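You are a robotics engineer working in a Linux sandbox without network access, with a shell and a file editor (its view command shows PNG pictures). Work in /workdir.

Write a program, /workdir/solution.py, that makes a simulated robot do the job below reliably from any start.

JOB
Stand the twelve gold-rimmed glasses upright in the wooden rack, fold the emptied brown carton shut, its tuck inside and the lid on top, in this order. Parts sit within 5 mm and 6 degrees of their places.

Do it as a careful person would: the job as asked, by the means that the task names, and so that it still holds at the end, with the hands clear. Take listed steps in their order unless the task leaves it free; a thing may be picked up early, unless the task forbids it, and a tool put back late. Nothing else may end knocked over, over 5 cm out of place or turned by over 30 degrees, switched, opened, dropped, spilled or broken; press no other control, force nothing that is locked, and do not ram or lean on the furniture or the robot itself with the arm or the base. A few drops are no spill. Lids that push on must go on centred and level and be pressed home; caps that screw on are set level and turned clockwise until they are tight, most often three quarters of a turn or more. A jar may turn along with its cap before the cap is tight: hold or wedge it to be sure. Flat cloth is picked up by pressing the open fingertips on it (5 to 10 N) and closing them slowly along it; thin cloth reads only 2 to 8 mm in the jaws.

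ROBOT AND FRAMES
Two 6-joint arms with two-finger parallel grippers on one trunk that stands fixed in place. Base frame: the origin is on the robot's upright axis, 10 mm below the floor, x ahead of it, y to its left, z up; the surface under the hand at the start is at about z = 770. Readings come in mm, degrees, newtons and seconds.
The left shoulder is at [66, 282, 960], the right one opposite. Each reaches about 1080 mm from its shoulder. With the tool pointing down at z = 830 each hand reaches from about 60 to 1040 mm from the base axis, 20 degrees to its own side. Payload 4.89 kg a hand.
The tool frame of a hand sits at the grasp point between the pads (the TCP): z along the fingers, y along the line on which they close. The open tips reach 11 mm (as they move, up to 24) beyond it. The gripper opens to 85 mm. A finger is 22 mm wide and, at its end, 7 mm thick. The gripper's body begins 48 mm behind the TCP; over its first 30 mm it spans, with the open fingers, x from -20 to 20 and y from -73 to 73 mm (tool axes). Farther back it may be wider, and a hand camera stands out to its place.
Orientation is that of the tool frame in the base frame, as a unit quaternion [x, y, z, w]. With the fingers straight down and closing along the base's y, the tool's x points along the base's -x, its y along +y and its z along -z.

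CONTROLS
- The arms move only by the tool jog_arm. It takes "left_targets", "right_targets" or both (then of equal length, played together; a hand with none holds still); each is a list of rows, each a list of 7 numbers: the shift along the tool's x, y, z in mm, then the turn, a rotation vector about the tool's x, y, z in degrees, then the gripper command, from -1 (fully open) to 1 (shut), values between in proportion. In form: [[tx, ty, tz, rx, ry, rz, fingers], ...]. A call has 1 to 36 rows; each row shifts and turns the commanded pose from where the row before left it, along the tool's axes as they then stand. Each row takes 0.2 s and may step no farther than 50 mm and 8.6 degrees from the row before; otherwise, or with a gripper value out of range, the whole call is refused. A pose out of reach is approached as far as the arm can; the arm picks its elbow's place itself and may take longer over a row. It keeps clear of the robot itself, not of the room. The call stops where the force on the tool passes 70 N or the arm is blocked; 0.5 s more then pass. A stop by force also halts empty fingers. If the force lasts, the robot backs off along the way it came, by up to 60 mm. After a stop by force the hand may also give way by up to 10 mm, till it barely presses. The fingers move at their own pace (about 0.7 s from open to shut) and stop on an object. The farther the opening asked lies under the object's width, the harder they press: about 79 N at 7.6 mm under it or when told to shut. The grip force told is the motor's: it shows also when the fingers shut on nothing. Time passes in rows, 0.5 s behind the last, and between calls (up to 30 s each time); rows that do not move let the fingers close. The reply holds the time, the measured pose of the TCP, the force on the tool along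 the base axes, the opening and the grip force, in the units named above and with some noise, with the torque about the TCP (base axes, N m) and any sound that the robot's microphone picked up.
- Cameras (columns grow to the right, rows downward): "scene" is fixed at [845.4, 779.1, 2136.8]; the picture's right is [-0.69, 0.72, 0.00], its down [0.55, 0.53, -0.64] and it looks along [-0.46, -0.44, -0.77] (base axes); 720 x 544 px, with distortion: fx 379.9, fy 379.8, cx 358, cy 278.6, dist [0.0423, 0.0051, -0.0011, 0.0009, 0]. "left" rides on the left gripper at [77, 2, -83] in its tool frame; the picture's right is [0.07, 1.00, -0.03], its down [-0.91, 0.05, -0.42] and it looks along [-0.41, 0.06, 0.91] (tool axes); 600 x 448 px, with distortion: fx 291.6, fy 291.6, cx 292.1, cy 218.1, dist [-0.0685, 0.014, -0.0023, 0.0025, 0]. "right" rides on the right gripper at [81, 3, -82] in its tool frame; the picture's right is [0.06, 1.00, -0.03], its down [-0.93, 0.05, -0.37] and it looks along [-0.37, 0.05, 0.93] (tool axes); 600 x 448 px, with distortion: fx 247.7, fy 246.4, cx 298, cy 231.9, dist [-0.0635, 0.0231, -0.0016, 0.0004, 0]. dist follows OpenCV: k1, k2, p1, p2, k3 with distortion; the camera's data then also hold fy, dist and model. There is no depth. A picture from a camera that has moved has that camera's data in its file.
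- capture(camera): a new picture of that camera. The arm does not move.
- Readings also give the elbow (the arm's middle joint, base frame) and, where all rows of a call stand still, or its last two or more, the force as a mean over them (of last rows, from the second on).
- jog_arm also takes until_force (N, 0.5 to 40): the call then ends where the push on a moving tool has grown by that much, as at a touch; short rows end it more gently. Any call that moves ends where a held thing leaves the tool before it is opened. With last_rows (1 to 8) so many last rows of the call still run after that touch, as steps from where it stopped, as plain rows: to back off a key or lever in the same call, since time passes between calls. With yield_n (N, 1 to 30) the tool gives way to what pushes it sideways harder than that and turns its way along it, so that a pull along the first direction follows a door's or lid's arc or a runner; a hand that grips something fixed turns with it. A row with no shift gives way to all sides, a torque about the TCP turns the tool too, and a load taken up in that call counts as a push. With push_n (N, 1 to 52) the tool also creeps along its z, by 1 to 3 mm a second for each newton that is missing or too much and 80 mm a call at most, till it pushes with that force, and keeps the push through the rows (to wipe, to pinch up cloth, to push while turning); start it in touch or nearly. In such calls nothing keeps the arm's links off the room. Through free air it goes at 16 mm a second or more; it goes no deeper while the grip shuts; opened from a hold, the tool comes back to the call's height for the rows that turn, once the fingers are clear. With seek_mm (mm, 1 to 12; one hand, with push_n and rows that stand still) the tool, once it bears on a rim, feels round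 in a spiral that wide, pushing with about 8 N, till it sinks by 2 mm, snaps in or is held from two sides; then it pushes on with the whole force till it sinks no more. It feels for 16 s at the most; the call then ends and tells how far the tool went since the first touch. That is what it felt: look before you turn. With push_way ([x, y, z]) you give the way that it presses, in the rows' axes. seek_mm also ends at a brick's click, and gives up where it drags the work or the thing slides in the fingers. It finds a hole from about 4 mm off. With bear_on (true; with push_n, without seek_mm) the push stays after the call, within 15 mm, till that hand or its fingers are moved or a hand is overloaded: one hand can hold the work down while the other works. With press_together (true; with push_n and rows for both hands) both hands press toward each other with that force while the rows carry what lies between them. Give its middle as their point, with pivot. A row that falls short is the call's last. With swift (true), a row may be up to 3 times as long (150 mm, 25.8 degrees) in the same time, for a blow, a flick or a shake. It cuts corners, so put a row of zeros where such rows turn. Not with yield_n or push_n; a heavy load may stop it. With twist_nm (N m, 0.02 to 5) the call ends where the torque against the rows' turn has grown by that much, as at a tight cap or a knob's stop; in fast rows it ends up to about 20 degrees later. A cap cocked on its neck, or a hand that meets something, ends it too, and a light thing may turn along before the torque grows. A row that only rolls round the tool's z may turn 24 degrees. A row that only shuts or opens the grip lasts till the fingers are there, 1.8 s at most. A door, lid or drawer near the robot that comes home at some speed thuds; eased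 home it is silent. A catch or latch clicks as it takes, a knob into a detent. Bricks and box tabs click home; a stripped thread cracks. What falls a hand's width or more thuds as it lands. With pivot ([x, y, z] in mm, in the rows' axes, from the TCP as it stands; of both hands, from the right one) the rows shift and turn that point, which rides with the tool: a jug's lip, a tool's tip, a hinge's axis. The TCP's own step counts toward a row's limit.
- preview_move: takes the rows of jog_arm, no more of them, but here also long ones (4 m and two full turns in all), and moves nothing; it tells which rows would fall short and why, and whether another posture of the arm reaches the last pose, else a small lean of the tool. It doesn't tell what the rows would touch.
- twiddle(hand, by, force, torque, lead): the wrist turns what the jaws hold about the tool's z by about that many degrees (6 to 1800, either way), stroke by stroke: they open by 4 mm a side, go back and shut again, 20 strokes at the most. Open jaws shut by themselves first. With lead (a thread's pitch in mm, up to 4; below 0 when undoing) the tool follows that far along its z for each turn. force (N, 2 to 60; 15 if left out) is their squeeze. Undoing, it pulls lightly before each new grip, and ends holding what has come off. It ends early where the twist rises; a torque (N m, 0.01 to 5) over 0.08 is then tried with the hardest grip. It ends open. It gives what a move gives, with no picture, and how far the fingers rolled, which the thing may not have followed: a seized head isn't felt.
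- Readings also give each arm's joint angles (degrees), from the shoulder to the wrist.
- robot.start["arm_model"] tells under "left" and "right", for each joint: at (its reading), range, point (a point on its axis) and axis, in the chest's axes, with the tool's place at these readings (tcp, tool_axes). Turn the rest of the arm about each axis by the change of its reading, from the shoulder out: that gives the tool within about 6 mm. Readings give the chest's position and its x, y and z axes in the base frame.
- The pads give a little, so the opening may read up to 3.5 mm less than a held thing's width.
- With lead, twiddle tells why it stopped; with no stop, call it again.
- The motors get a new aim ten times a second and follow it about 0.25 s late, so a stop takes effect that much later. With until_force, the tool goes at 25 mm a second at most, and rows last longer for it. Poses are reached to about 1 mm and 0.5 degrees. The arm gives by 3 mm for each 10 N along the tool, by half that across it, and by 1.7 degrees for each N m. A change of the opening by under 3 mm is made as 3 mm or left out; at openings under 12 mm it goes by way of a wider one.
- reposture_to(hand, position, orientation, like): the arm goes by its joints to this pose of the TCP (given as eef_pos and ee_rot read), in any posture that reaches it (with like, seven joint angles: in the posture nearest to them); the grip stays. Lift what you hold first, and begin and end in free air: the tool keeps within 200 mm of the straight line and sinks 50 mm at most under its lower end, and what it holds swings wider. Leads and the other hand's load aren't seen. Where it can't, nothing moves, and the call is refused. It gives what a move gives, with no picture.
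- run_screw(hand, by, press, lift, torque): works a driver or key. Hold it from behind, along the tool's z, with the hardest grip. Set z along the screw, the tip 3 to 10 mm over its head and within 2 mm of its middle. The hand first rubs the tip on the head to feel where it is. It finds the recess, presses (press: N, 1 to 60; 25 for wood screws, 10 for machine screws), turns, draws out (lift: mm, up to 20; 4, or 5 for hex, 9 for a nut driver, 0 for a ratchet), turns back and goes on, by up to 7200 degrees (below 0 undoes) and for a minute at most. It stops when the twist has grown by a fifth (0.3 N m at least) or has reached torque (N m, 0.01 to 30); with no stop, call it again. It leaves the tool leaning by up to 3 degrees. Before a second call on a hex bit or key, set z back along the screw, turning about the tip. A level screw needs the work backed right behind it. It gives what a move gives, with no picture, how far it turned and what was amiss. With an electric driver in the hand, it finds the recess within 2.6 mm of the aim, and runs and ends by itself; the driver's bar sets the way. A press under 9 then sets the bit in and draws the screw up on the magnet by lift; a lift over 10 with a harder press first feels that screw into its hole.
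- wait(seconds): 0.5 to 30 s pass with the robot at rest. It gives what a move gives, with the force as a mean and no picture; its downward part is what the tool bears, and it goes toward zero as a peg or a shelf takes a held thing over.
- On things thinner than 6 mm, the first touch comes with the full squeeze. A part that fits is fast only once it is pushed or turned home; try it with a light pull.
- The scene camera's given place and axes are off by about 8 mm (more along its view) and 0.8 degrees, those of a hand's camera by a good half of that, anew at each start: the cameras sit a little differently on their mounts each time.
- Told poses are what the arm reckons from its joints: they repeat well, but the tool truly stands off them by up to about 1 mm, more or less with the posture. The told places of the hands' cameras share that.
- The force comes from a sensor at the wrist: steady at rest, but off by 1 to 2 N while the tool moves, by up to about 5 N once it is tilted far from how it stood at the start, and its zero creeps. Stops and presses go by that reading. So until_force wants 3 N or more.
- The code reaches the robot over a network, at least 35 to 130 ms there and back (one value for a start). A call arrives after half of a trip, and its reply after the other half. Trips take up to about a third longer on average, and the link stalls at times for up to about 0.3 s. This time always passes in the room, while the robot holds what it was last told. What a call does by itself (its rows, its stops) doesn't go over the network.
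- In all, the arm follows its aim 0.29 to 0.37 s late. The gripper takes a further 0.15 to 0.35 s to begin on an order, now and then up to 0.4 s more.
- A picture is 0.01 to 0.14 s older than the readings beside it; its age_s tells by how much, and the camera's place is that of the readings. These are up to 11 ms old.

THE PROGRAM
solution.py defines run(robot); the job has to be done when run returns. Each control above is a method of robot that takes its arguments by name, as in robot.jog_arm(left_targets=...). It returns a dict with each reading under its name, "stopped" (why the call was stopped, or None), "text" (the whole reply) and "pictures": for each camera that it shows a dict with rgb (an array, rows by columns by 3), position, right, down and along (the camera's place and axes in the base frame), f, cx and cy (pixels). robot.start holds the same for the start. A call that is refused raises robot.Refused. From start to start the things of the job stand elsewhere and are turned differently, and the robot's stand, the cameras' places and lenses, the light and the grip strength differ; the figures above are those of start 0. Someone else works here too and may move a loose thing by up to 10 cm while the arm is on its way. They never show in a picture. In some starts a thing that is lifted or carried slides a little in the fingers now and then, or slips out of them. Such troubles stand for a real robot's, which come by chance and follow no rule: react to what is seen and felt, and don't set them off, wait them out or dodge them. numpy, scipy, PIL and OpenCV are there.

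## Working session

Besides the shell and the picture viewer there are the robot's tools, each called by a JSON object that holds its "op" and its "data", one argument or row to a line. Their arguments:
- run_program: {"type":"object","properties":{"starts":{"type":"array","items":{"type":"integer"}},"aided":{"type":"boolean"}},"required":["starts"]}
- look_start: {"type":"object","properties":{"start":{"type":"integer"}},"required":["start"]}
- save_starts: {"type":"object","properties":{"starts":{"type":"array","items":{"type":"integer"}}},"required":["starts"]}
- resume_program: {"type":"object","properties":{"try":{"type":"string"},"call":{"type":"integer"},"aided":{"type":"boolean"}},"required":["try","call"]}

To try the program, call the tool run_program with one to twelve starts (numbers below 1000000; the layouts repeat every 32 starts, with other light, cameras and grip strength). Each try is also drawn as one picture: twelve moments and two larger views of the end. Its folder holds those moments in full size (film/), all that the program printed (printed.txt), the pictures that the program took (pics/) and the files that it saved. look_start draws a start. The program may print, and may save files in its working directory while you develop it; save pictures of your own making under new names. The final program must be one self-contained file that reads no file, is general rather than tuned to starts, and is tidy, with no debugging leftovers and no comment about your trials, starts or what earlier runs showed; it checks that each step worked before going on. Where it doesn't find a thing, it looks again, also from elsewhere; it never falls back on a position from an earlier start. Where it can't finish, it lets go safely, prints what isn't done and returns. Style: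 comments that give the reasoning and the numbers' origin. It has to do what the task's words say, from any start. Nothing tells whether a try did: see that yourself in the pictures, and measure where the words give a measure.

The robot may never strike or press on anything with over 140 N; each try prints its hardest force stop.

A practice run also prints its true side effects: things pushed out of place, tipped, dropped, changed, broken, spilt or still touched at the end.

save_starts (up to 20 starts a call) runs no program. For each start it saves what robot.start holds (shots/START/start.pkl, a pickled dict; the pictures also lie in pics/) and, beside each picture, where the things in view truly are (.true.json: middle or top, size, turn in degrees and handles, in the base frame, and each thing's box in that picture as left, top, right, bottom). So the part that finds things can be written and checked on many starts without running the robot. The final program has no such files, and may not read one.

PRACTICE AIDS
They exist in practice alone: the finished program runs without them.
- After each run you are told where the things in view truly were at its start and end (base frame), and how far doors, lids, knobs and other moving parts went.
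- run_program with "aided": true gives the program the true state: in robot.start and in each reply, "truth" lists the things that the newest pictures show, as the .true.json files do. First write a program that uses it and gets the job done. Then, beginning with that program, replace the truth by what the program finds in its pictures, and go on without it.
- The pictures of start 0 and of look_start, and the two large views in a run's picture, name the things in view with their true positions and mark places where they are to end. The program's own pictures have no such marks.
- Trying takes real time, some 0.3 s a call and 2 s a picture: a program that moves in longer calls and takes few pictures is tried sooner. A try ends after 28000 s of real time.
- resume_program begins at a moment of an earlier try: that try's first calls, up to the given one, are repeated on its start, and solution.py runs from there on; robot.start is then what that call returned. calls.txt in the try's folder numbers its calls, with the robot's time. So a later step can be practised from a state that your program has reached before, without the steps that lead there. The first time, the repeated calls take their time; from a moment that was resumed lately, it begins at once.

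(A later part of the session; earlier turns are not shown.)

View /workdir/v/a.png

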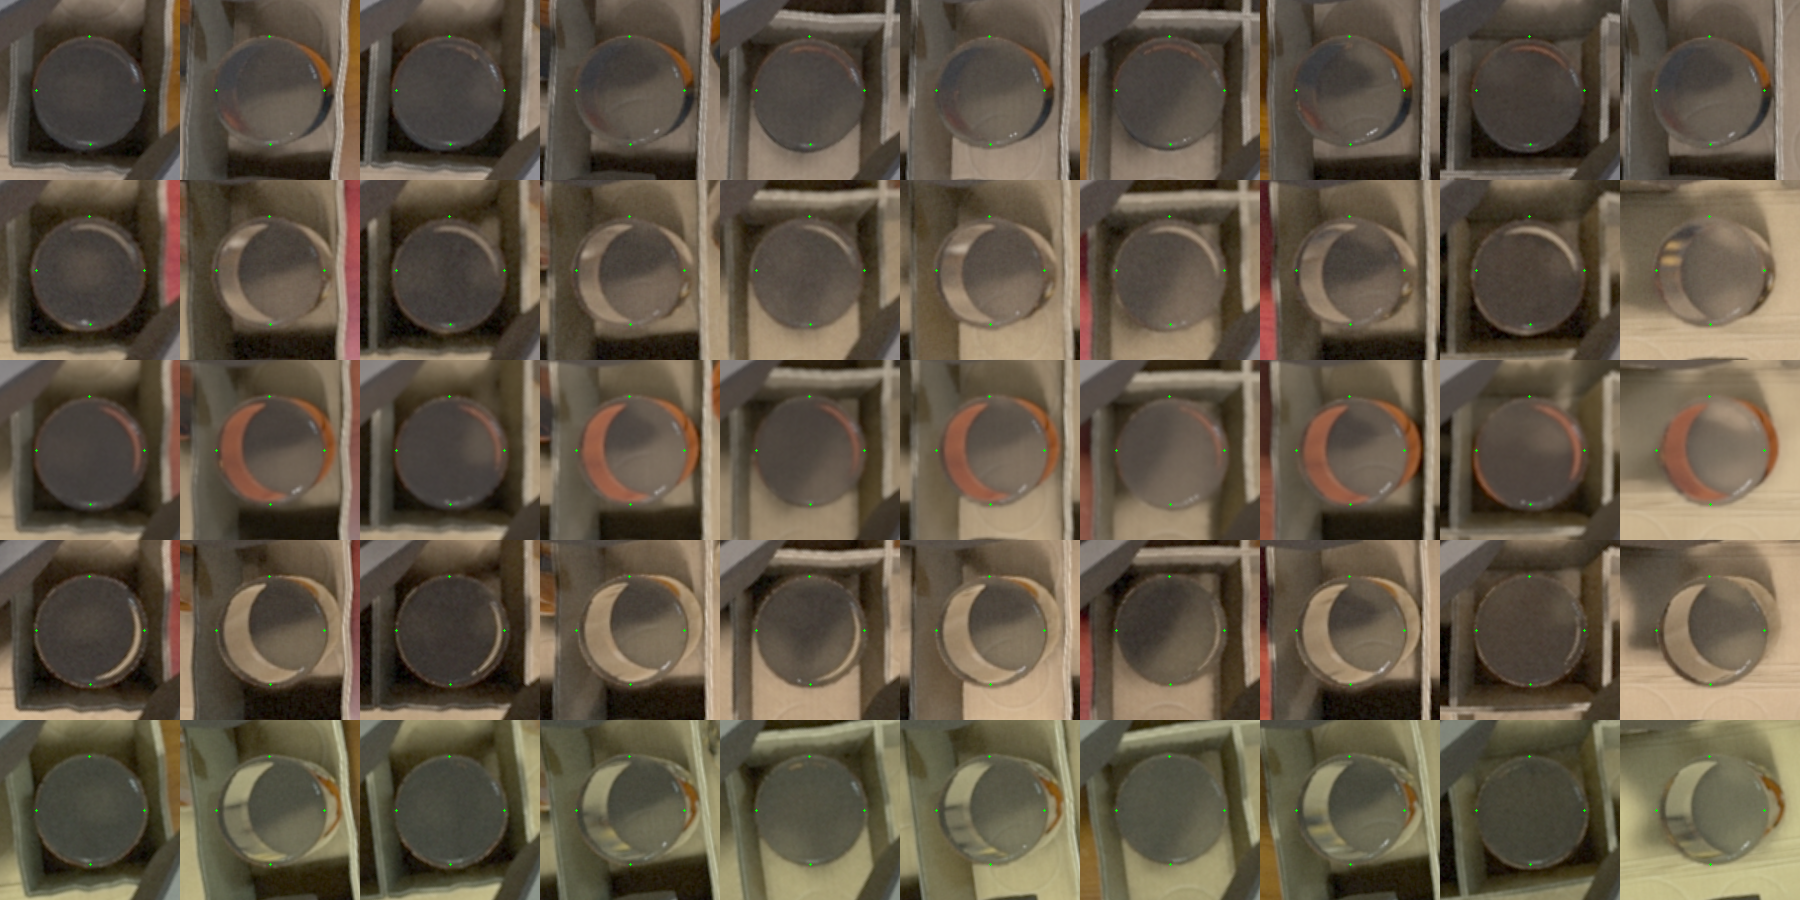

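```bash
cd /workdir && ls && ls src && cat lib.py && cat e40.py
```

```text
dev.py
e1.py
e10.py
e11.py
e12.py
e13.py
e14.py
e15.py
e16.py
e17.py
e18.py
e19.py
e2.py
e20.py
e21.py
e22.py
e23.py
e24.py
e25.py
e26.py
e27.py
e28.py
e29.py
e3.py
e30.py
e31.py
e32.py
e33.py
e34.py
e35.py
e36.py
e37.py
e38.py
e39.py
e4.py
e40.py
e5.py
e6.py
e7.py
e8.py
e8b.py
e9.py
hd.py
kin.py
l2.sh
lg.sh
lib.py
mc.py
off.py
pics
pre.py
runs
shots
solution.py
src
start0
summ.py
t1.py
t10.py
t11.py
t12.py
t13.py
t14.py
t15.py
t16.py
t2.py
t3.py
t4.py
t5.py
t6.py
t7.py
t8.py
t9.py
up.py
v
vt.py
a_head.py
b_models.py
c_vision.py
import numpy as np, cv2, json, pickle
from scipy.spatial.transform import Rotation as Rot, Slerp
np.set_printoptions(precision=2,suppress=True,linewidth=200)
LOG=open('log.txt','w')
def print(*a,_p=print): _p(*a,file=LOG,flush=True)
def unit(v):
    v=np.asarray(v,float); return v/np.linalg.norm(v)
def frame(z,x):
    z=unit(z); x=np.asarray(x,float); x=unit(x-z*(x@z)); return np.column_stack([x,np.cross(z,x),z])
def rz(d): return Rot.from_euler('z',d,degrees=True).as_matrix()
def ry(d): return Rot.from_euler('y',d,degrees=True).as_matrix()
def rx(d): return Rot.from_euler('x',d,degrees=True).as_matrix()
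DOWN=frame([0,0,-1],[-1,0,0]); Z=np.array([0,0,1.])
def G(gap): return float(np.clip(1-2*gap/85.,-1,1))
class Bot:
    def __init__(s,robot):
        s.r=robot; s.last=robot.start; s.g={h:G(robot.start[h+'_finger_gap']) for h in('left','right')}
        s.cmd={h:s.pose(h) for h in ('left','right')}
        s.cam={'left':(np.array([76.6,3,-83.2]),np.array([[0.0712,-0.9071,-0.4149],[0.9968,0.0501,0.0612],[-0.0347,-0.418,0.9078]])),'right':(np.array([81,3.1,-81.2]),np.array([[0.0612,-0.9276,-0.3687],[0.9977,0.0461,0.0494],[-0.0288,-0.3709,0.9282]]))}
        s.n=0
    def pose(s,h):
        return np.array(s.last[h+'_eef_pos'],float), Rot.from_quat(s.last[h+'_ee_rot']).as_matrix()
    def path(s,h,wps,step=45,turn=8):
        p,R=s.cmd[h]; out=[]
        for w in wps:
            q,Q=np.array(w[0],float),w[1]
            if len(w)>2 and w[2] is not None: s.g[h]=w[2]
            a,e=split(R),split(Q); p0=p
            n=max(1,int(np.ceil(np.linalg.norm(q-p)/step)))
            while True:
                Rs=[R]+[join(a+(e-a)*(i+1)/n) for i in range(n)]
                rv=[Rot.from_matrix(A.T@B).as_rotvec(degrees=True) for A,B in zip(Rs,Rs[1:])]
                m=np.linalg.norm(rv,axis=1).max()
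                if m<=turn: break
                n=max(n+1,int(n*m/turn))
            if n==1 and abs(e[2]-a[2])>180: raise Exception('wrap')
            d=(q-p)/n
            for i in range(n):
                row=[float(x) for x in(*(R.T@d),*rv[i],s.g[h])]; R=Rs[i+1]; p=p+d
                out.append((row,p,R))
        return out
    def go(s,h,wps,step=45,turn=8,tag='',**kw):
        P=s.path(h,wps,step,turn)
        for i in range(0,len(P),36):
            ch=P[i:i+36]
            s.last=s.r.jog_arm(**{h+'_targets':[c[0] for c in ch]},**kw)
            if s.last['stopped']:
                import re
                m=re.search(r'row (\d+)',s.last['stopped'])
                if m and "row's line" in s.last['stopped']:
                    k=int(m.group(1))-1; a=s.cmd[h] if k==0 else ch[k-1][1:]; e=ch[k][1:]
                    d=e[0]-a[0]; t=(s.pose(h)[0]-a[0])@d/max(d@d,1e-9)
                    s.cmd[h]=(a[0]+t*d,a[1]@Rot.from_rotvec(np.clip(t,0,1)*Rot.from_matrix(a[1].T@e[1]).as_rotvec()).as_matrix())
                else: s.cmd[h]=s.pose(h)
                break
            s.cmd[h]=ch[-1][1:]
            if 'out of reach' in s.last['text']: s.show(h,'REACH'); raise Exception('reach')
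        s.show(h,tag or 'go'); return s.last
    def campose(s,h,eye,target,up):
        eye=np.array(eye,float)
        z=unit(np.array(target,float)-eye); d=-np.array(up,float); d=unit(d-z*(d@z)); C=np.column_stack([np.cross(d,z),d,z])
        t,K=s.cam[h]; R=Rot.from_matrix(C@K.T).as_matrix()
        return eye-R@t,R
    def still(s,h,n=2,g=None,tag='still',**kw):
        if g is not None: s.g[h]=g
        s.last=s.r.jog_arm(**{h+'_targets':[[0,0,0,0,0,0,float(s.g[h])]]*n},**kw)
        s.show(h,tag); return s.last
    def show(s,h,tag=''):
        l=s.last; p,R=s.pose(h)
        print(tag,h[0],'t',l['t'],p,'e',p-s.cmd[h][0],Rot.from_matrix(R@s.cmd[h][1].T).as_rotvec(degrees=True).round(1),'F',l.get(h+'_mean force',l[h+'_force']),'gap',l[h+'_finger_gap'],l[h+'_grasp_force'],l['stopped'] or '',{k:v for k,v in l.items() if k not in s.r.start and k not in('truth','pictures') and 'allow' not in k and 'mean' not in k} or '')
    def cap(s,c):
        r=s.r.capture(camera=c); s.truth=r.get('truth',[]); s.n+=1
        pickle.dump({'pic':r['pictures'][c],'truth':s.truth,'last':{k:v for k,v in s.last.items() if k not in('pictures','truth')},'cmd':s.cmd},open(f'cap{s.n:03d}_{c}.pkl','wb'))
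        return r
    def moved(s,hinges=False):
        old=[t['centre'] for t in s.r.start.get('truth',[])]
        for t in s.truth:
            if 'brown' in t['name'] and 'now' in t:
                if hinges: print('    ',t['name'][13:],t['now'],t['pivot'],t['centre'])
            elif min([np.linalg.norm(np.array(t['centre'])-o) for o in old]+[9])>1.5 and any(k in t['name'] for k in('gold','brown','rack')): print('    ',t['name'][-6:],t['centre'],t.get('tilt'),t.get('yaw'))
def carton_truth(tr):
    g=np.array([t['centre'] for t in tr if 'gold' in t['name']]); c=g.mean(0)
    ct=[t for t in tr if t['name']=='brown carton'][0]
    R=rz(ct['yaw']+90); l=(g-c)@R
    ij=np.column_stack([np.round(l[:,0]/(ct['size'][1]/3.1)),np.round(l[:,1]/(ct['size'][0]/4.03)-.5)+.5])
    A=np.linalg.lstsq(ij,(g-c)[:,:2],rcond=None)[0]
    yaw=np.degrees(np.arctan2(A[0,1]-2*A[1,0],A[0,0]+2*A[1,1]))
    return c,yaw,np.linalg.norm(A,axis=1),ct['foot_top_z']
def tip(g): return 11+np.sqrt(57.5**2-(g/2-5.5)**2)-44
def split(R):
    z=R[:,2]; ax=np.cross(-Z,z); n=np.linalg.norm(ax); sw=ax/max(n,1e-9)*np.degrees(np.arctan2(n,-z[2]))
    T=Rot.from_rotvec(-sw,degrees=True).as_matrix()@R@DOWN.T
    return np.array([sw[0],sw[1],np.degrees(np.arctan2(T[1,0],T[0,0]))])
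def join(v): return Rot.from_rotvec([v[0],v[1],0],degrees=True).as_matrix()@rz(v[2])@DOWN
def lean(az,th): return rz(az+180)@ry(th)@DOWN
def sync(b,h): b.cmd[h]=b.pose(h)
def hinge(b,cams=('left',),full=False):
    T={}
    for c in cams:
        b.cap(c); T.update({t['name'][13:]:t for t in b.truth if 'brown' in t['name']})
    print('   #',b.n,' | '.join((f"{k} {t['now']}"+(f" {t['pivot']} {t['centre']}" if full else '') if 'now' in t else f"{t['centre']} {t['yaw']} {t['tilt']}") for k,t in sorted(T.items())))
    return T
def run(robot):
    b=Bot(robot); L,Rt='left','right'
    c,yaw,pitch,(z0,z1)=carton_truth(robot.start['truth']); sc=pitch[1]/51.3; GH=63.3*sc; z1=c[2]+GH/2
    T={t['name']:t for t in robot.start['truth']}; c0=np.array(T['brown carton']['centre']); y0=T['brown carton']['yaw']
    def cap(h,tag=''):
        if tag in('over','calib','carry'): sync(b,h)
        b.cap(h); print('CAP',b.n,h,tag)
        for t in b.truth:
            if 'gold' not in t['name']:
                if t['name'] in T and 'size' in t and np.linalg.norm(np.subtract(t['centre'],T[t['name']]['centre']))>1.5: print('MOVED',t['name'],T[t['name']]['centre'],T[t['name']]['yaw'],t['centre'],t['yaw'])
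                T[t['name']]=t
    def near(p):
        g=sorted([t for t in b.truth if 'gold' in t['name']],key=lambda t:np.linalg.norm(t['centre']-p))
        if not g: print('NOGLASS'); return None
        d=np.array(g[0]['centre'])-p
        print('  glass off',d,'tilt',g[0]['tilt'],'ODD' if np.linalg.norm(d)>3 else ''); return g[0]
    def cell(i,j,z):
        dy=T['brown carton']['yaw']-y0; dc=T['brown carton']['centre']-c0
        if np.linalg.norm(dc)<1.5: dc=0
        if abs(dy)<1.5: dy=0
        return np.array([*(c+dc+rz(yaw+dy)@[pitch[0]*(i-1),pitch[1]*(j-1.5),0])[:2],z])
    def pocket(i,j):
        rk=T['wooden glass rack']; P=np.array(rk['centre'])+rz(rk['yaw']+90)@[62*sc*(i-1),62*sc*(j-1.5),0]; P[2]=z0+18*sc; return P
    b.go(Rt,[b.campose(Rt,[580,-150,1200],[700,-120,760],[-1,0,0])]); cap(Rt,'survey')
    b.go(L,[b.campose(L,[600,170,1200],[720,140,760],[-1,0,0])]); cap(L,'survey')
    C=cell(1,1.5,z1); K=pocket(1,1.5)
    b.go(Rt,[([420,-350,1000],rz(-90)@DOWN)])
    for h,O,views in((L,(C+K)/2,[(-5,0,0),(15,0,90),(5,0,-70),(30,0,-150)]),(Rt,K,[(-10,0,0),(15,0,-90),(5,0,70),(30,0,150)])):
        for ln,_,az in views:
            R=rz(az)@ry(ln)@DOWN; t,Kc=b.cam[h]; ray=R@Kc@unit([0,-0.22,1])
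            b.go(h,[(O-ray*290-R@t,R)]); print(b.last[h+'_joint angles']); cap(h,'calib')
        b.go(h,[([500,300,1000],DOWN) if h==L else ([480,-200,1000],rz(-90)@DOWN)])
    P=sorted([(i,j) for i in range(3) for j in range(4)],key=lambda k:-np.linalg.norm(pocket(*k)[:2]-[60,420]))
    PR=sorted(P[:6],key=lambda k:-np.linalg.norm(pocket(*k)[:2]-[60,-420])); PL=P[6:]
    cells=[(i,j) for i in (2,1,0) for j in range(4)]
    b.go(Rt,[([420,-350,1000],rz(-90)@DOWN)])
    for (i,j),pk in zip([k for k in cells if sum(k)%2==1],PL):
        print('UP',i,j,pk)
        R=rz(yaw)@DOWN
        b.go(L,[(cell(i,j,z1+60),R,G(3))]); cap(L,'over')
        b.go(L,[(cell(i,j,z1+27),R)]);b.go(L,[(cell(i,j,z1-6),R)],step=5,until_force=4)
        b.still(L,1,G(45.8*sc-28)); foot=R.T@(cell(i,j,z1-GH)-b.pose(L)[0])
        b.go(L,[(b.cmd[L][0]+[0,0,GH+12],R)],step=12)
        b.go(L,[(np.r_[pocket(*pk)[:2],b.cmd[L][0][2]],R)]); cap(L,'carry'); near(b.pose(L)[0]+R@foot+Z*GH/2)
        b.go(L,[(pocket(*pk)+[0,0,6]-R@foot,R)],step=20); cap(L,'hover'); g=near(pocket(*pk)+[0,0,GH*.5+6])
        b.go(L,[(pocket(*pk)+[0,0,-18]-R@foot,R)],step=3,until_force=4); print('sunk',pocket(*pk)[2]-(b.pose(L)[0]+R@foot)[2])
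        b.still(L,1,1); b.go(L,[(b.cmd[L][0]+[0,0,70],R)],step=20); cap(L,'placed'); near(pocket(*pk)+[0,0,GH*.5-10])
    for (i,j),pk in zip([(0,0),(0,2),(1,1),(1,3),(2,2),(2,0)],PR):
        print('FLIP',i,j,pk)
        R=lean(yaw-44,45); off=R@[-11,0,tip(39)]; W=39*sc; d=rz(yaw-44)@[1,0,0]; n=np.cross(Z,d)
        b.go(L,[(cell(i,j,z1+60)-off,R,G(W+4)),(cell(i,j,z1+35)-off,R)]); cap(L,'over')
        b.go(L,[(cell(i,j,z1+3)-off,R),(cell(i,j,z1-1)-off,R),(cell(i,j,z1-5)-off,R),(cell(i,j,z1-5)-off,R,G(W+.3))])
        p=cell(i,j,z1-11*sc-4)-off
        b.go(L,[(p,R)]+[(p+1.5*v,R) for v in (d,-d,n,-n,0*d)]+[(p,R,G(W-6))],step=3.1)
        p=b.pose(L)[0]; print('depth',round(z1-(p+off)[2],1),round(b.last['left_finger_gap']/sc,1))
        rel=p-cell(i,j,z1); hgt=GH+11 if i==2 else 3; ii,j=(-1.27,1) if i==2 else (.5,j)
        b.go(L,[(p+[0,0,hgt],R),(p+[0,0,hgt],R),(cell(ii,j,z1+hgt)+rel,R),(cell(ii,j,z1+hgt)+rel,R),(cell(ii,j,z1+1)+rel,R),(cell(ii,j,z1+1)+rel,R,G(W+5))],step=12)
        R=lean(yaw-85,30); off=R@[-11,0,tip(41)]+rz(yaw-85)@[5,0,0]
        b.go(L,[(b.cmd[L][0]+[0,0,15],b.cmd[L][1]),(cell(ii,j,z1+10)-off,R,G(W+14))]); cap(L,'regrip'); near(cell(ii,j,z1-GH/2))
        b.go(L,[(cell(ii,j,z1-22)-off,R),(cell(ii,j,z1-22)-off,R,G(W-5))],step=10)
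        gc=R.T@(cell(ii,j,z1-GH/2)-b.pose(L)[0])
        b.go(L,[(b.cmd[L][0]+[0,0,GH+20],R)],step=15); cap(L,'lifted'); near(b.pose(L)[0]+R@gc)
        up=5; a=rx(-up)@[0,-1,0]; H=np.array([440,20,z0+125])
        R1=lean(90,30); R2=rx(-90-up)@R1
        b.go(L,[(H+[0,0,20]-rx(-60)@R1@gc,rx(-60)@R1),(H-R2@gc,R2)])
        RR=rx(-20)@frame(-a,Z)
        b.go(Rt,[(H+a*(GH/2)-RR[:,2]*60,RR,G(60))]); cap(Rt,'offer'); g=near(H)
        if g is None or np.linalg.norm(g['centre']-H)>15:
            print('LOST'); cap('scene'); b.moved(); b.go(Rt,[([430,-250,1000],rz(-90)@DOWN)]); continue
        H=np.array(g['centre'])
        b.go(Rt,[(H+a*(GH/2)-RR[:,2]*5,RR)],step=15)
        b.still(Rt,1,G(45*sc-7)); b.still(L,1,G(W+14))
        b.go(L,[(b.cmd[L][0]-R2[:,2]*50,R2),([520,300,980],DOWN)])
        q=b.pose(Rt)[0]; foot=RR.T@(H-a*GH/2-q)
        RD=rz(T['wooden glass rack']['yaw']+90+45)@ry(-20)@DOWN
        b.go(Rt,[(H+[0,-50,50],rz(-90)@ry(-20)@DOWN),(pocket(*pk)+[0,0,GH+10]-RD@foot,RD)]); cap(Rt,'carry'); near(pocket(*pk)+[0,0,GH*1.5+10])
        b.go(Rt,[(pocket(*pk)+[0,0,6]-RD@foot,RD)],step=20); cap(Rt,'hover'); g=near(pocket(*pk)+[0,0,GH*.5+6])
        b.go(Rt,[(pocket(*pk)+[0,0,-18]-RD@foot,RD)],step=3,until_force=4); print('sunk',pocket(*pk)[2]-(b.pose(Rt)[0]+RD@foot)[2])
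        b.still(Rt,1,G(45*sc+9)); b.go(Rt,[(b.cmd[Rt][0]+[0,0,90],RD)]); cap(Rt,'placed'); near(pocket(*pk)+[0,0,GH*.5-10])
        b.go(Rt,[([430,-250,1000],rz(-90)@DOWN)])
    b.go(L,[b.campose(L,C+[-100,0,260],C+[20,0,0],[-1,0,0])+(-1,)]); cap(L,'empty'); cap('scene'); b.moved(True)
```

```bash
cd /workdir && cat src/a_head.py src/b_models.py src/c_vision.py && cat dev.py
```

```text
"""Racks twelve shot glasses from their carton, then folds the carton shut."""
import cv2
import numpy as np
from scipy.optimize import least_squares
from scipy.spatial.transform import Rotation

LEFT, RIGHT = "left", "right"
X, Y, Z = np.eye(3)


def unit(v):
    v = np.asarray(v, float)
    return v / np.linalg.norm(v, axis=-1, keepdims=True)


def turn(vector):
    return Rotation.from_rotvec(vector, degrees=True).as_matrix()


def rx(a):
    return turn(a * X)


def ry(a):
    return turn(a * Y)


def rz(a):
    return turn(a * Z)


def tip(gap):
    """How far the fingertips reach past the TCP: 11 mm open, 24 mm shut, on 57.5 mm links."""
    return np.sqrt(57.5**2 - (gap / 2 - 5.5) ** 2) - 33


def around(count):
    a = np.linspace(0, 2 * np.pi, count, endpoint=False)
    return np.column_stack([np.cos(a), np.sin(a), 0 * a])
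from scipy import fft
from scipy.ndimage import gaussian_filter1d
def stroke(a, b, z, step=5):
    a, b = np.array([*a, z], float), np.array([*b, z], float)
    count = int(np.linalg.norm(b - a) / step)
    points = a + np.linspace(0, 1, count + 1)[1:-1, None] * (b - a)
    return points, np.tile(np.cross(Z, unit(b - a)), (len(points), 1))

def rack_outline(a=96.6,b=127.5,pu=61.8,pv=61.8,r=21.1):
    c=[(-a,-b),(a,-b),(a,b),(-a,b)]
    parts=[stroke(c[k-1],c[k],18) for k in range(4)]
    parts+=[([pu*(i-1),pv*(j-1.5),18]+r*around(20),around(20)) for i in range(3) for j in range(4)]
    return (*map(np.vstack,zip(*parts)),False)

def carton_outline(f=-79,bk=78.6,d=26,pv=51.3,h=65.3):
    parts=[stroke((-79,pv*k),(79,pv*k),h) for k in range(-2,3)]
    for u,js in ((f,(0,2,3)),(d,(0,1,2,3)),(bk,(0,1,3))):
        parts+=[stroke((u,51.3*(j-2)),(u,51.3*(j-1)),h) for j in js]
    return (*map(np.vstack,zip(*parts)),True)
RACK=rack_outline(); CARTON=carton_outline()
class View:
    def __init__(self, picture, mount, tool=None, gap=0.0):
        self.picture, self.mount, self.tool, self.gap = picture, mount, tool, gap
        self.rgb = picture["rgb"].astype(np.float32)
        self.pale = np.log(self.rgb @ np.float32([0, 0.4, 0.6]) + 10)
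        self.gold = np.log(cv2.GaussianBlur(self.rgb, None, 0.7) + 8) @ np.float32(GOLD)

    def frame(self):
        told = np.column_stack([self.picture[k] for k in ("right", "down", "along")])
        return self.picture["position"] + told @ self.mount[:3], told @ turn(self.mount[3:])

    def project(self, points):
        eye, axes = self.frame()
        lens = self.picture
        d = (points - eye) @ axes
        x, y = np.moveaxis(np.clip(d[..., :2] / np.maximum(d[..., 2:], 1), -1.6, 1.6), -1, 0)
        k1, k2, p1, p2, k3 = lens["dist"]
        r = x * x + y * y
        radial = 1 + r * (k1 + r * (k2 + r * k3))
        return np.stack([lens["f"] * (x * radial + 2 * p1 * x * y + p2 * (r + 2 * x * x)) + lens["cx"],
                         lens["fy"] * (y * radial + 2 * p2 * x * y + p1 * (r + 2 * y * y)) + lens["cy"]], -1)

    def sample(self, image, points):
        at = self.project(points).astype(np.float32).reshape(len(points), -1, 2)
        values = cv2.remap(image, at, None, cv2.INTER_LINEAR, borderMode=cv2.BORDER_REPLICATE)
        return values.reshape(points.shape[:-1] + image.shape[2:])

    def sees(self, points):
        at = self.project(points)
        eye, axes = self.frame()
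        seen = np.all((at > 5) & (at < np.array(self.pale.shape[::-1]) - 6), -1)
        seen &= unit(points - eye) @ axes[:, 2] > 0.55
        if self.tool is not None:
            place, tool = self.tool
            a, b = (eye - place) @ tool, (points - place) @ tool
            for x in (-12, 0, 12):
                t = (a[0] - x) / np.maximum(a[0] - b[..., 0], 1e-6)
                side = np.abs(a[1] + t * (b[..., 1] - a[1])) - self.gap / 2
                back = tip(self.gap) - a[2] - t * (b[..., 2] - a[2])
                flare = 0.7 * np.maximum(back - 35, 0)
                seen &= ~((t < 1) & (back > -3) & (side > -3 - flare) & (side < 17 + flare))
        return seen


class Thing:
    def __init__(self, outline, place, yaw, size):
        self.outline, self.place, self.yaw, self.size = outline, np.array(place, float), yaw, size

    def at(self, *local):
        return self.place + self.size * rz(self.yaw) @ np.array(local, float)

    def edges(self):
        points, normals, _ = self.outline
        return self.place + self.size * points @ rz(self.yaw).T, normals @ rz(self.yaw).T


def search(view, outline, middle, span, yaws, sizes):
    points, normals, ridge = outline
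    cell = 1.6
    count = cv2.getOptimalDFTSize(int(2 * span / cell))
    steps = (np.arange(count) - count // 2) * cell
    grid = middle + steps[:, None, None] * X + steps[None, :, None] * Y + np.mean(sizes) * points[0, 2] * Z
    flat = cv2.GaussianBlur(view.sample(view.pale, grid), None, 0.8)
    gx, gy = np.gradient(flat)
    if ridge:
        (xx, xy), (_, yy) = np.gradient(gx), np.gradient(gy)
        field = (yy - xx - 2j * xy) * (xx + yy < 0)
    else:
        field = gx + 1j * gy
    field = field * view.sees(grid) / (np.abs(field) + 0.04)
    soften = np.exp(-2 * (np.pi * 0.8 * np.fft.fftfreq(count)) ** 2)
    spectrum = fft.fft2(field.astype(np.complex64)) * np.outer(soften, soften).astype(np.float32)
    best = (-np.inf, None)
    for size in sizes:
        for yaw in yaws:
            i, j = np.round(size * points @ rz(yaw).T[:, :2] / cell).astype(int).T
            pattern = np.zeros((count, count), np.complex64)
            pattern[i, j] = (normals @ rz(yaw).T @ [1, 1j, 0]) ** (2 if ridge else 1)
            score = fft.ifft2(spectrum * fft.fft2(pattern).conj()).real
            peak = np.unravel_index(score.argmax(), score.shape)
            if score[peak] > best[0]:
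                best = score[peak], Thing(outline, [*grid[peak][:2], middle[2]], yaw, size)
    return best[1]


def match(view, thing, reach):
    points, normals = thing.edges()
    ridge = thing.outline[2]
    offsets = np.arange(-reach - 4, reach + 4.01, 0.25)
    strips = (points[:, None, None] + offsets[:, None, None] * normals[:, None, None]
              + np.array([-1.5, 0, 1.5])[:, None] * np.cross(Z, normals)[:, None, None])
    profile = gaussian_filter1d(view.sample(view.pale, strips).mean(2), 3, axis=1)
    shifted = lambda mm: np.roll(profile, -int(4 * mm), 1)[:, 16:-16]
    if ridge:
        strength = shifted(0) - (shifted(-2.5) + shifted(2.5)) / 2
    else:
        profile = np.exp(profile - profile.mean(1, keepdims=True))
        strength = shifted(1) - shifted(-1)
    peak = strength.argmax(1)
    seen = view.sees(points)
    found = np.flatnonzero(seen & (strength.max(1) > 0.05) & (peak > 0) & (peak < strength.shape[1] - 1))
    hits = points[found] + offsets[16 + peak[found], None] * normals[found]
    pixels = view.project(hits)
    across = unit(view.project(hits + np.cross(Z, normals[found])) - pixels)[:, ::-1] * [1, -1]
    return found, pixels, across, seen.sum()


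def misfit(view, thing, matched):
    found, pixels, across, _ = matched
    return np.sum((view.project(thing.edges()[0][found]) - pixels) * across, 1)


def refine(view, thing, sized=True):
    for reach in (4, 2.5, 1.5):
        matched = match(view, thing, reach)
        if len(matched[0]) < 30:
            return 0.0

        def residuals(v):
            thing.place[:2], thing.yaw = v[:2], v[2]
            thing.size = thing.size if sized else v[3] / 100
            return misfit(view, thing, matched)

        residuals(solve(residuals, [*thing.place[:2], thing.yaw, 100 * thing.size][:3 if sized else 4]))
    return len(matched[0]) / matched[3]


def solve(residuals, guess):
    return guess + least_squares(lambda step: residuals(guess + step), np.zeros(len(guess)), loss="cauchy", f_scale=0.7, ftol=1e-5).x


def calibrate(sightings, rack, carton, mounts):
    def residuals(v):
        rack.place[:2], rack.yaw, carton.place[:2], carton.yaw = v[:2], v[2], v[3:5], v[5]
        rack.place[2] = carton.place[2] = v[6]
        rack.size = carton.size = v[7] / 100
        mounts[LEFT][:], mounts[RIGHT][:] = v[8:14], v[14:20]
        return np.concatenate([misfit(*s) for s in sightings] + [v[8:] / np.tile([5, 5, 8, 0.6, 0.6, 0.6], 2)])

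    v = np.array([*rack.place[:2], rack.yaw, *carton.place[:2], carton.yaw, rack.place[2], 100 * rack.size, *mounts[LEFT], *mounts[RIGHT]])
    for _ in range(3):
        v = solve(residuals, v)
        error = np.median(np.abs(residuals(v)))
        sightings = [(view, thing, match(view, thing, 2)) for view, thing, _ in sightings]
    return error


GOLD=[-0.1,1,-0.9]; RR=22.15; KK=.4
def rim_pixels(view, centre, axis, size):
    first = unit(np.cross(axis, [0.8, 0.36, 0.48]))
    circle = around(48) @ np.array([first, np.cross(axis, first), axis])
    facing = circle @ unit(view.frame()[0] - centre)
    pixels = view.project(centre + size * (RR * circle - (1.5 + KK * facing[:, None]) * axis))
    return pixels, unit(np.roll(pixels, 1, 0) - np.roll(pixels, -1, 0))[:, ::-1] * [1, -1], view.sees(centre + 22 * size * circle)


def find_rim(view, centre, size, spread, axis=Z, play=(50, 50, 0.1, 0.1)):
    eye, axes = view.frame()
    per_mm = view.picture["f"] / ((centre - eye) @ axes[:, 2])
    gold = cv2.GaussianBlur(view.gold, None, 0.6 * per_mm)

    def contrast(pixels, across):
        def read(mm):
            at = (pixels + mm * per_mm * across).astype(np.float32)
            return cv2.remap(gold, at, None, cv2.INTER_LINEAR, borderMode=cv2.BORDER_REPLICATE)
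        a, b = read(0) - read(-3.5), read(0) - read(3.5)
        return 0.75 * np.minimum(a, b) + 0.25 * np.maximum(a, b)

    pixels, across, seen = rim_pixels(view, centre, axis, size)
    if seen.sum() < 12:
        return centre, axis, 0.0
    shifts = np.mgrid[-spread:spread + 1, -spread:spread + 1].reshape(2, -1).T
    shifts = shifts[np.linalg.norm(shifts, axis=1) <= spread] @ (axes.T[:2] if play[2] > 1 else np.eye(3)[:2])
    moved = pixels[seen] + (view.project(centre + shifts) - view.project(centre))[:, None]
    v = np.r_[shifts[np.clip(contrast(moved, across[seen]), -0.15, 0.15).mean(1).argmax()], 0, 0, 0]
    posed = lambda v: (centre + v[:3], turn(v[3:]) @ axis)
    for reach in (3, 2):
        pixels, across, seen = rim_pixels(view, *posed(v), size)
        offsets = np.arange(-reach, reach + 0.1, 0.2) * per_mm
        strength = contrast(pixels[:, None] + offsets[:, None] * across[:, None], across[:, None])
        hits = pixels + offsets[strength.argmax(1), None] * across
        weight = seen * np.clip(strength.max(1) / 0.1, 0, 1) / per_mm * 1.5
        v = solve(lambda v: np.r_[weight * np.sum((rim_pixels(view, *posed(v), size)[0] - hits) * across, 1),
                                  0.7 * v / np.r_[play, play[3], play[3]]], v)
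    pixels, across, seen = rim_pixels(view, *posed(v), size)
    return (*posed(v), np.clip(contrast(pixels[None], across)[0, seen] / 0.15, -1, 1).sum() / max(seen.sum(), 12))
import glob,pickle,time,sys,json
for f in ('a_head','b_models','c_vision'): exec(open(f'/workdir/src/{f}.py').read())
np.set_printoptions(precision=2,suppress=True,linewidth=200)
def cap(run,n,mounts=None):
    f=glob.glob(f'/workdir/runs/{run}/cap{n:03d}_*.pkl')[0]; d=pickle.load(open(f,'rb')); h=f.split('_')[-1][:-4]; l=d['last']
    tool=None if h=='scene' else (np.array(l[h+'_eef_pos']),Rotation.from_quat(l[h+'_ee_rot']).as_matrix())
    v=View(d['pic'],mounts[h] if mounts and h in mounts else np.zeros(6),tool,l.get(h+'_finger_gap',0)); v.h=h; v.truth=d['truth']; v.name=f'{run} {n}'; return v
def true_things(s):
    T={}
    for c in ['scene','left','right']:
        for t in json.load(open(f'/workdir/shots/{s}/pics/000_{c}.true.json'))['things']: T[t['name']]=t
    c=T['brown carton']; r=T['wooden glass rack']; sc=r['size'][0]/255; z0=r['foot_top_z'][0]
    return Thing(RACK,[*r['centre'][:2],z0],r['yaw']%180-90,sc),Thing(CARTON,[*c['centre'][:2],z0],c['yaw']%180-90,sc)
def draw(v,things,rings=()):
    im=cv2.resize(v.picture['rgb'][:,:,::-1],None,fx=2,fy=2,interpolation=cv2.INTER_CUBIC)
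    for t in things:
        P=t.edges()[0]; m=match(v,t,1.5); s=v.sees(P)
        for k,p in enumerate(v.project(P)): cv2.circle(im,tuple(np.round((p*2+.5)*4).astype(int)),6,(0,255,0) if k in m[0] else (0,0,255) if s[k] else (255,0,0),-1,cv2.LINE_AA,2)
    for P in rings:
        for p in v.project(P): cv2.circle(im,tuple(np.round((p*2+.5)*4).astype(int)),6,(255,255,0),-1,cv2.LINE_AA,2)
    cv2.putText(im,v.name,(5,25),0,.8,(0,255,255),2)
    return im
def sheet(ims,cols=3,s=.5,out='a'):
    ims=[cv2.resize(i,None,fx=s,fy=s,interpolation=cv2.INTER_AREA) for i in ims]
    H=max(i.shape[0] for i in ims);W=max(i.shape[1] for i in ims); rows=(len(ims)+cols-1)//cols
    M=np.zeros((H*rows,W*cols,3),np.uint8)
    for k,i in enumerate(ims): M[k//cols*H:k//cols*H+i.shape[0],k%cols*W:k%cols*W+i.shape[1]]=i
    cv2.imwrite(f'/workdir/v/{out}.png',M)
import copy
def calib(run,ns=range(1,11),verbose=False):
    M={LEFT:np.zeros(6),RIGHT:np.zeros(6)}; V=[cap(run,n,M) for n in ns]
    v0=[v for v in V if v.h==LEFT][0]; T=[]
    for o in (RACK,CARTON):
        t=search(v0,o,np.array([730,30,762.]),400,np.arange(-45,45,2.),(.92,.95,.98,1.01,1.04,1.07,1.1)); refine(v0,t,False); T.append(t)
    S=[]
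    for v in V:
        for t in T:
            if v.sees(t.edges()[0]).mean()<.5: continue
            u=search(v,t.outline,t.place,200,[t.yaw],t.size*np.array([.96,.98,1,1.02,1.04])); q=refine(v,u,False)
            if verbose: print(v.name,q,u.place-t.place)
            if q>.5 and np.linalg.norm(u.place-t.place)<30: S.append((v,t,match(v,u,1.5)))
    e=calibrate(S,*T,M)
    return T,M,[(v,t,match(v,t,2)) for v,t,_ in S],e
def tags(run): return {int(l.split()[1]):l.split()[3] for l in open(f'/workdir/runs/{run}/log.txt') if l.startswith('CAP') and len(l.split())>3}
import os
def cal(run):
    f=f'/workdir/runs/{run}/cal.pkl'
    if not os.path.exists(f): T,M,S,e=calib(run); pickle.dump(([(t.place,t.yaw,t.size) for t in T],M,e),open(f,'wb'))
    T,M,e=pickle.load(open(f,'rb')); return [Thing(o,*t) for o,t in zip((RACK,CARTON),T)],M,e
```

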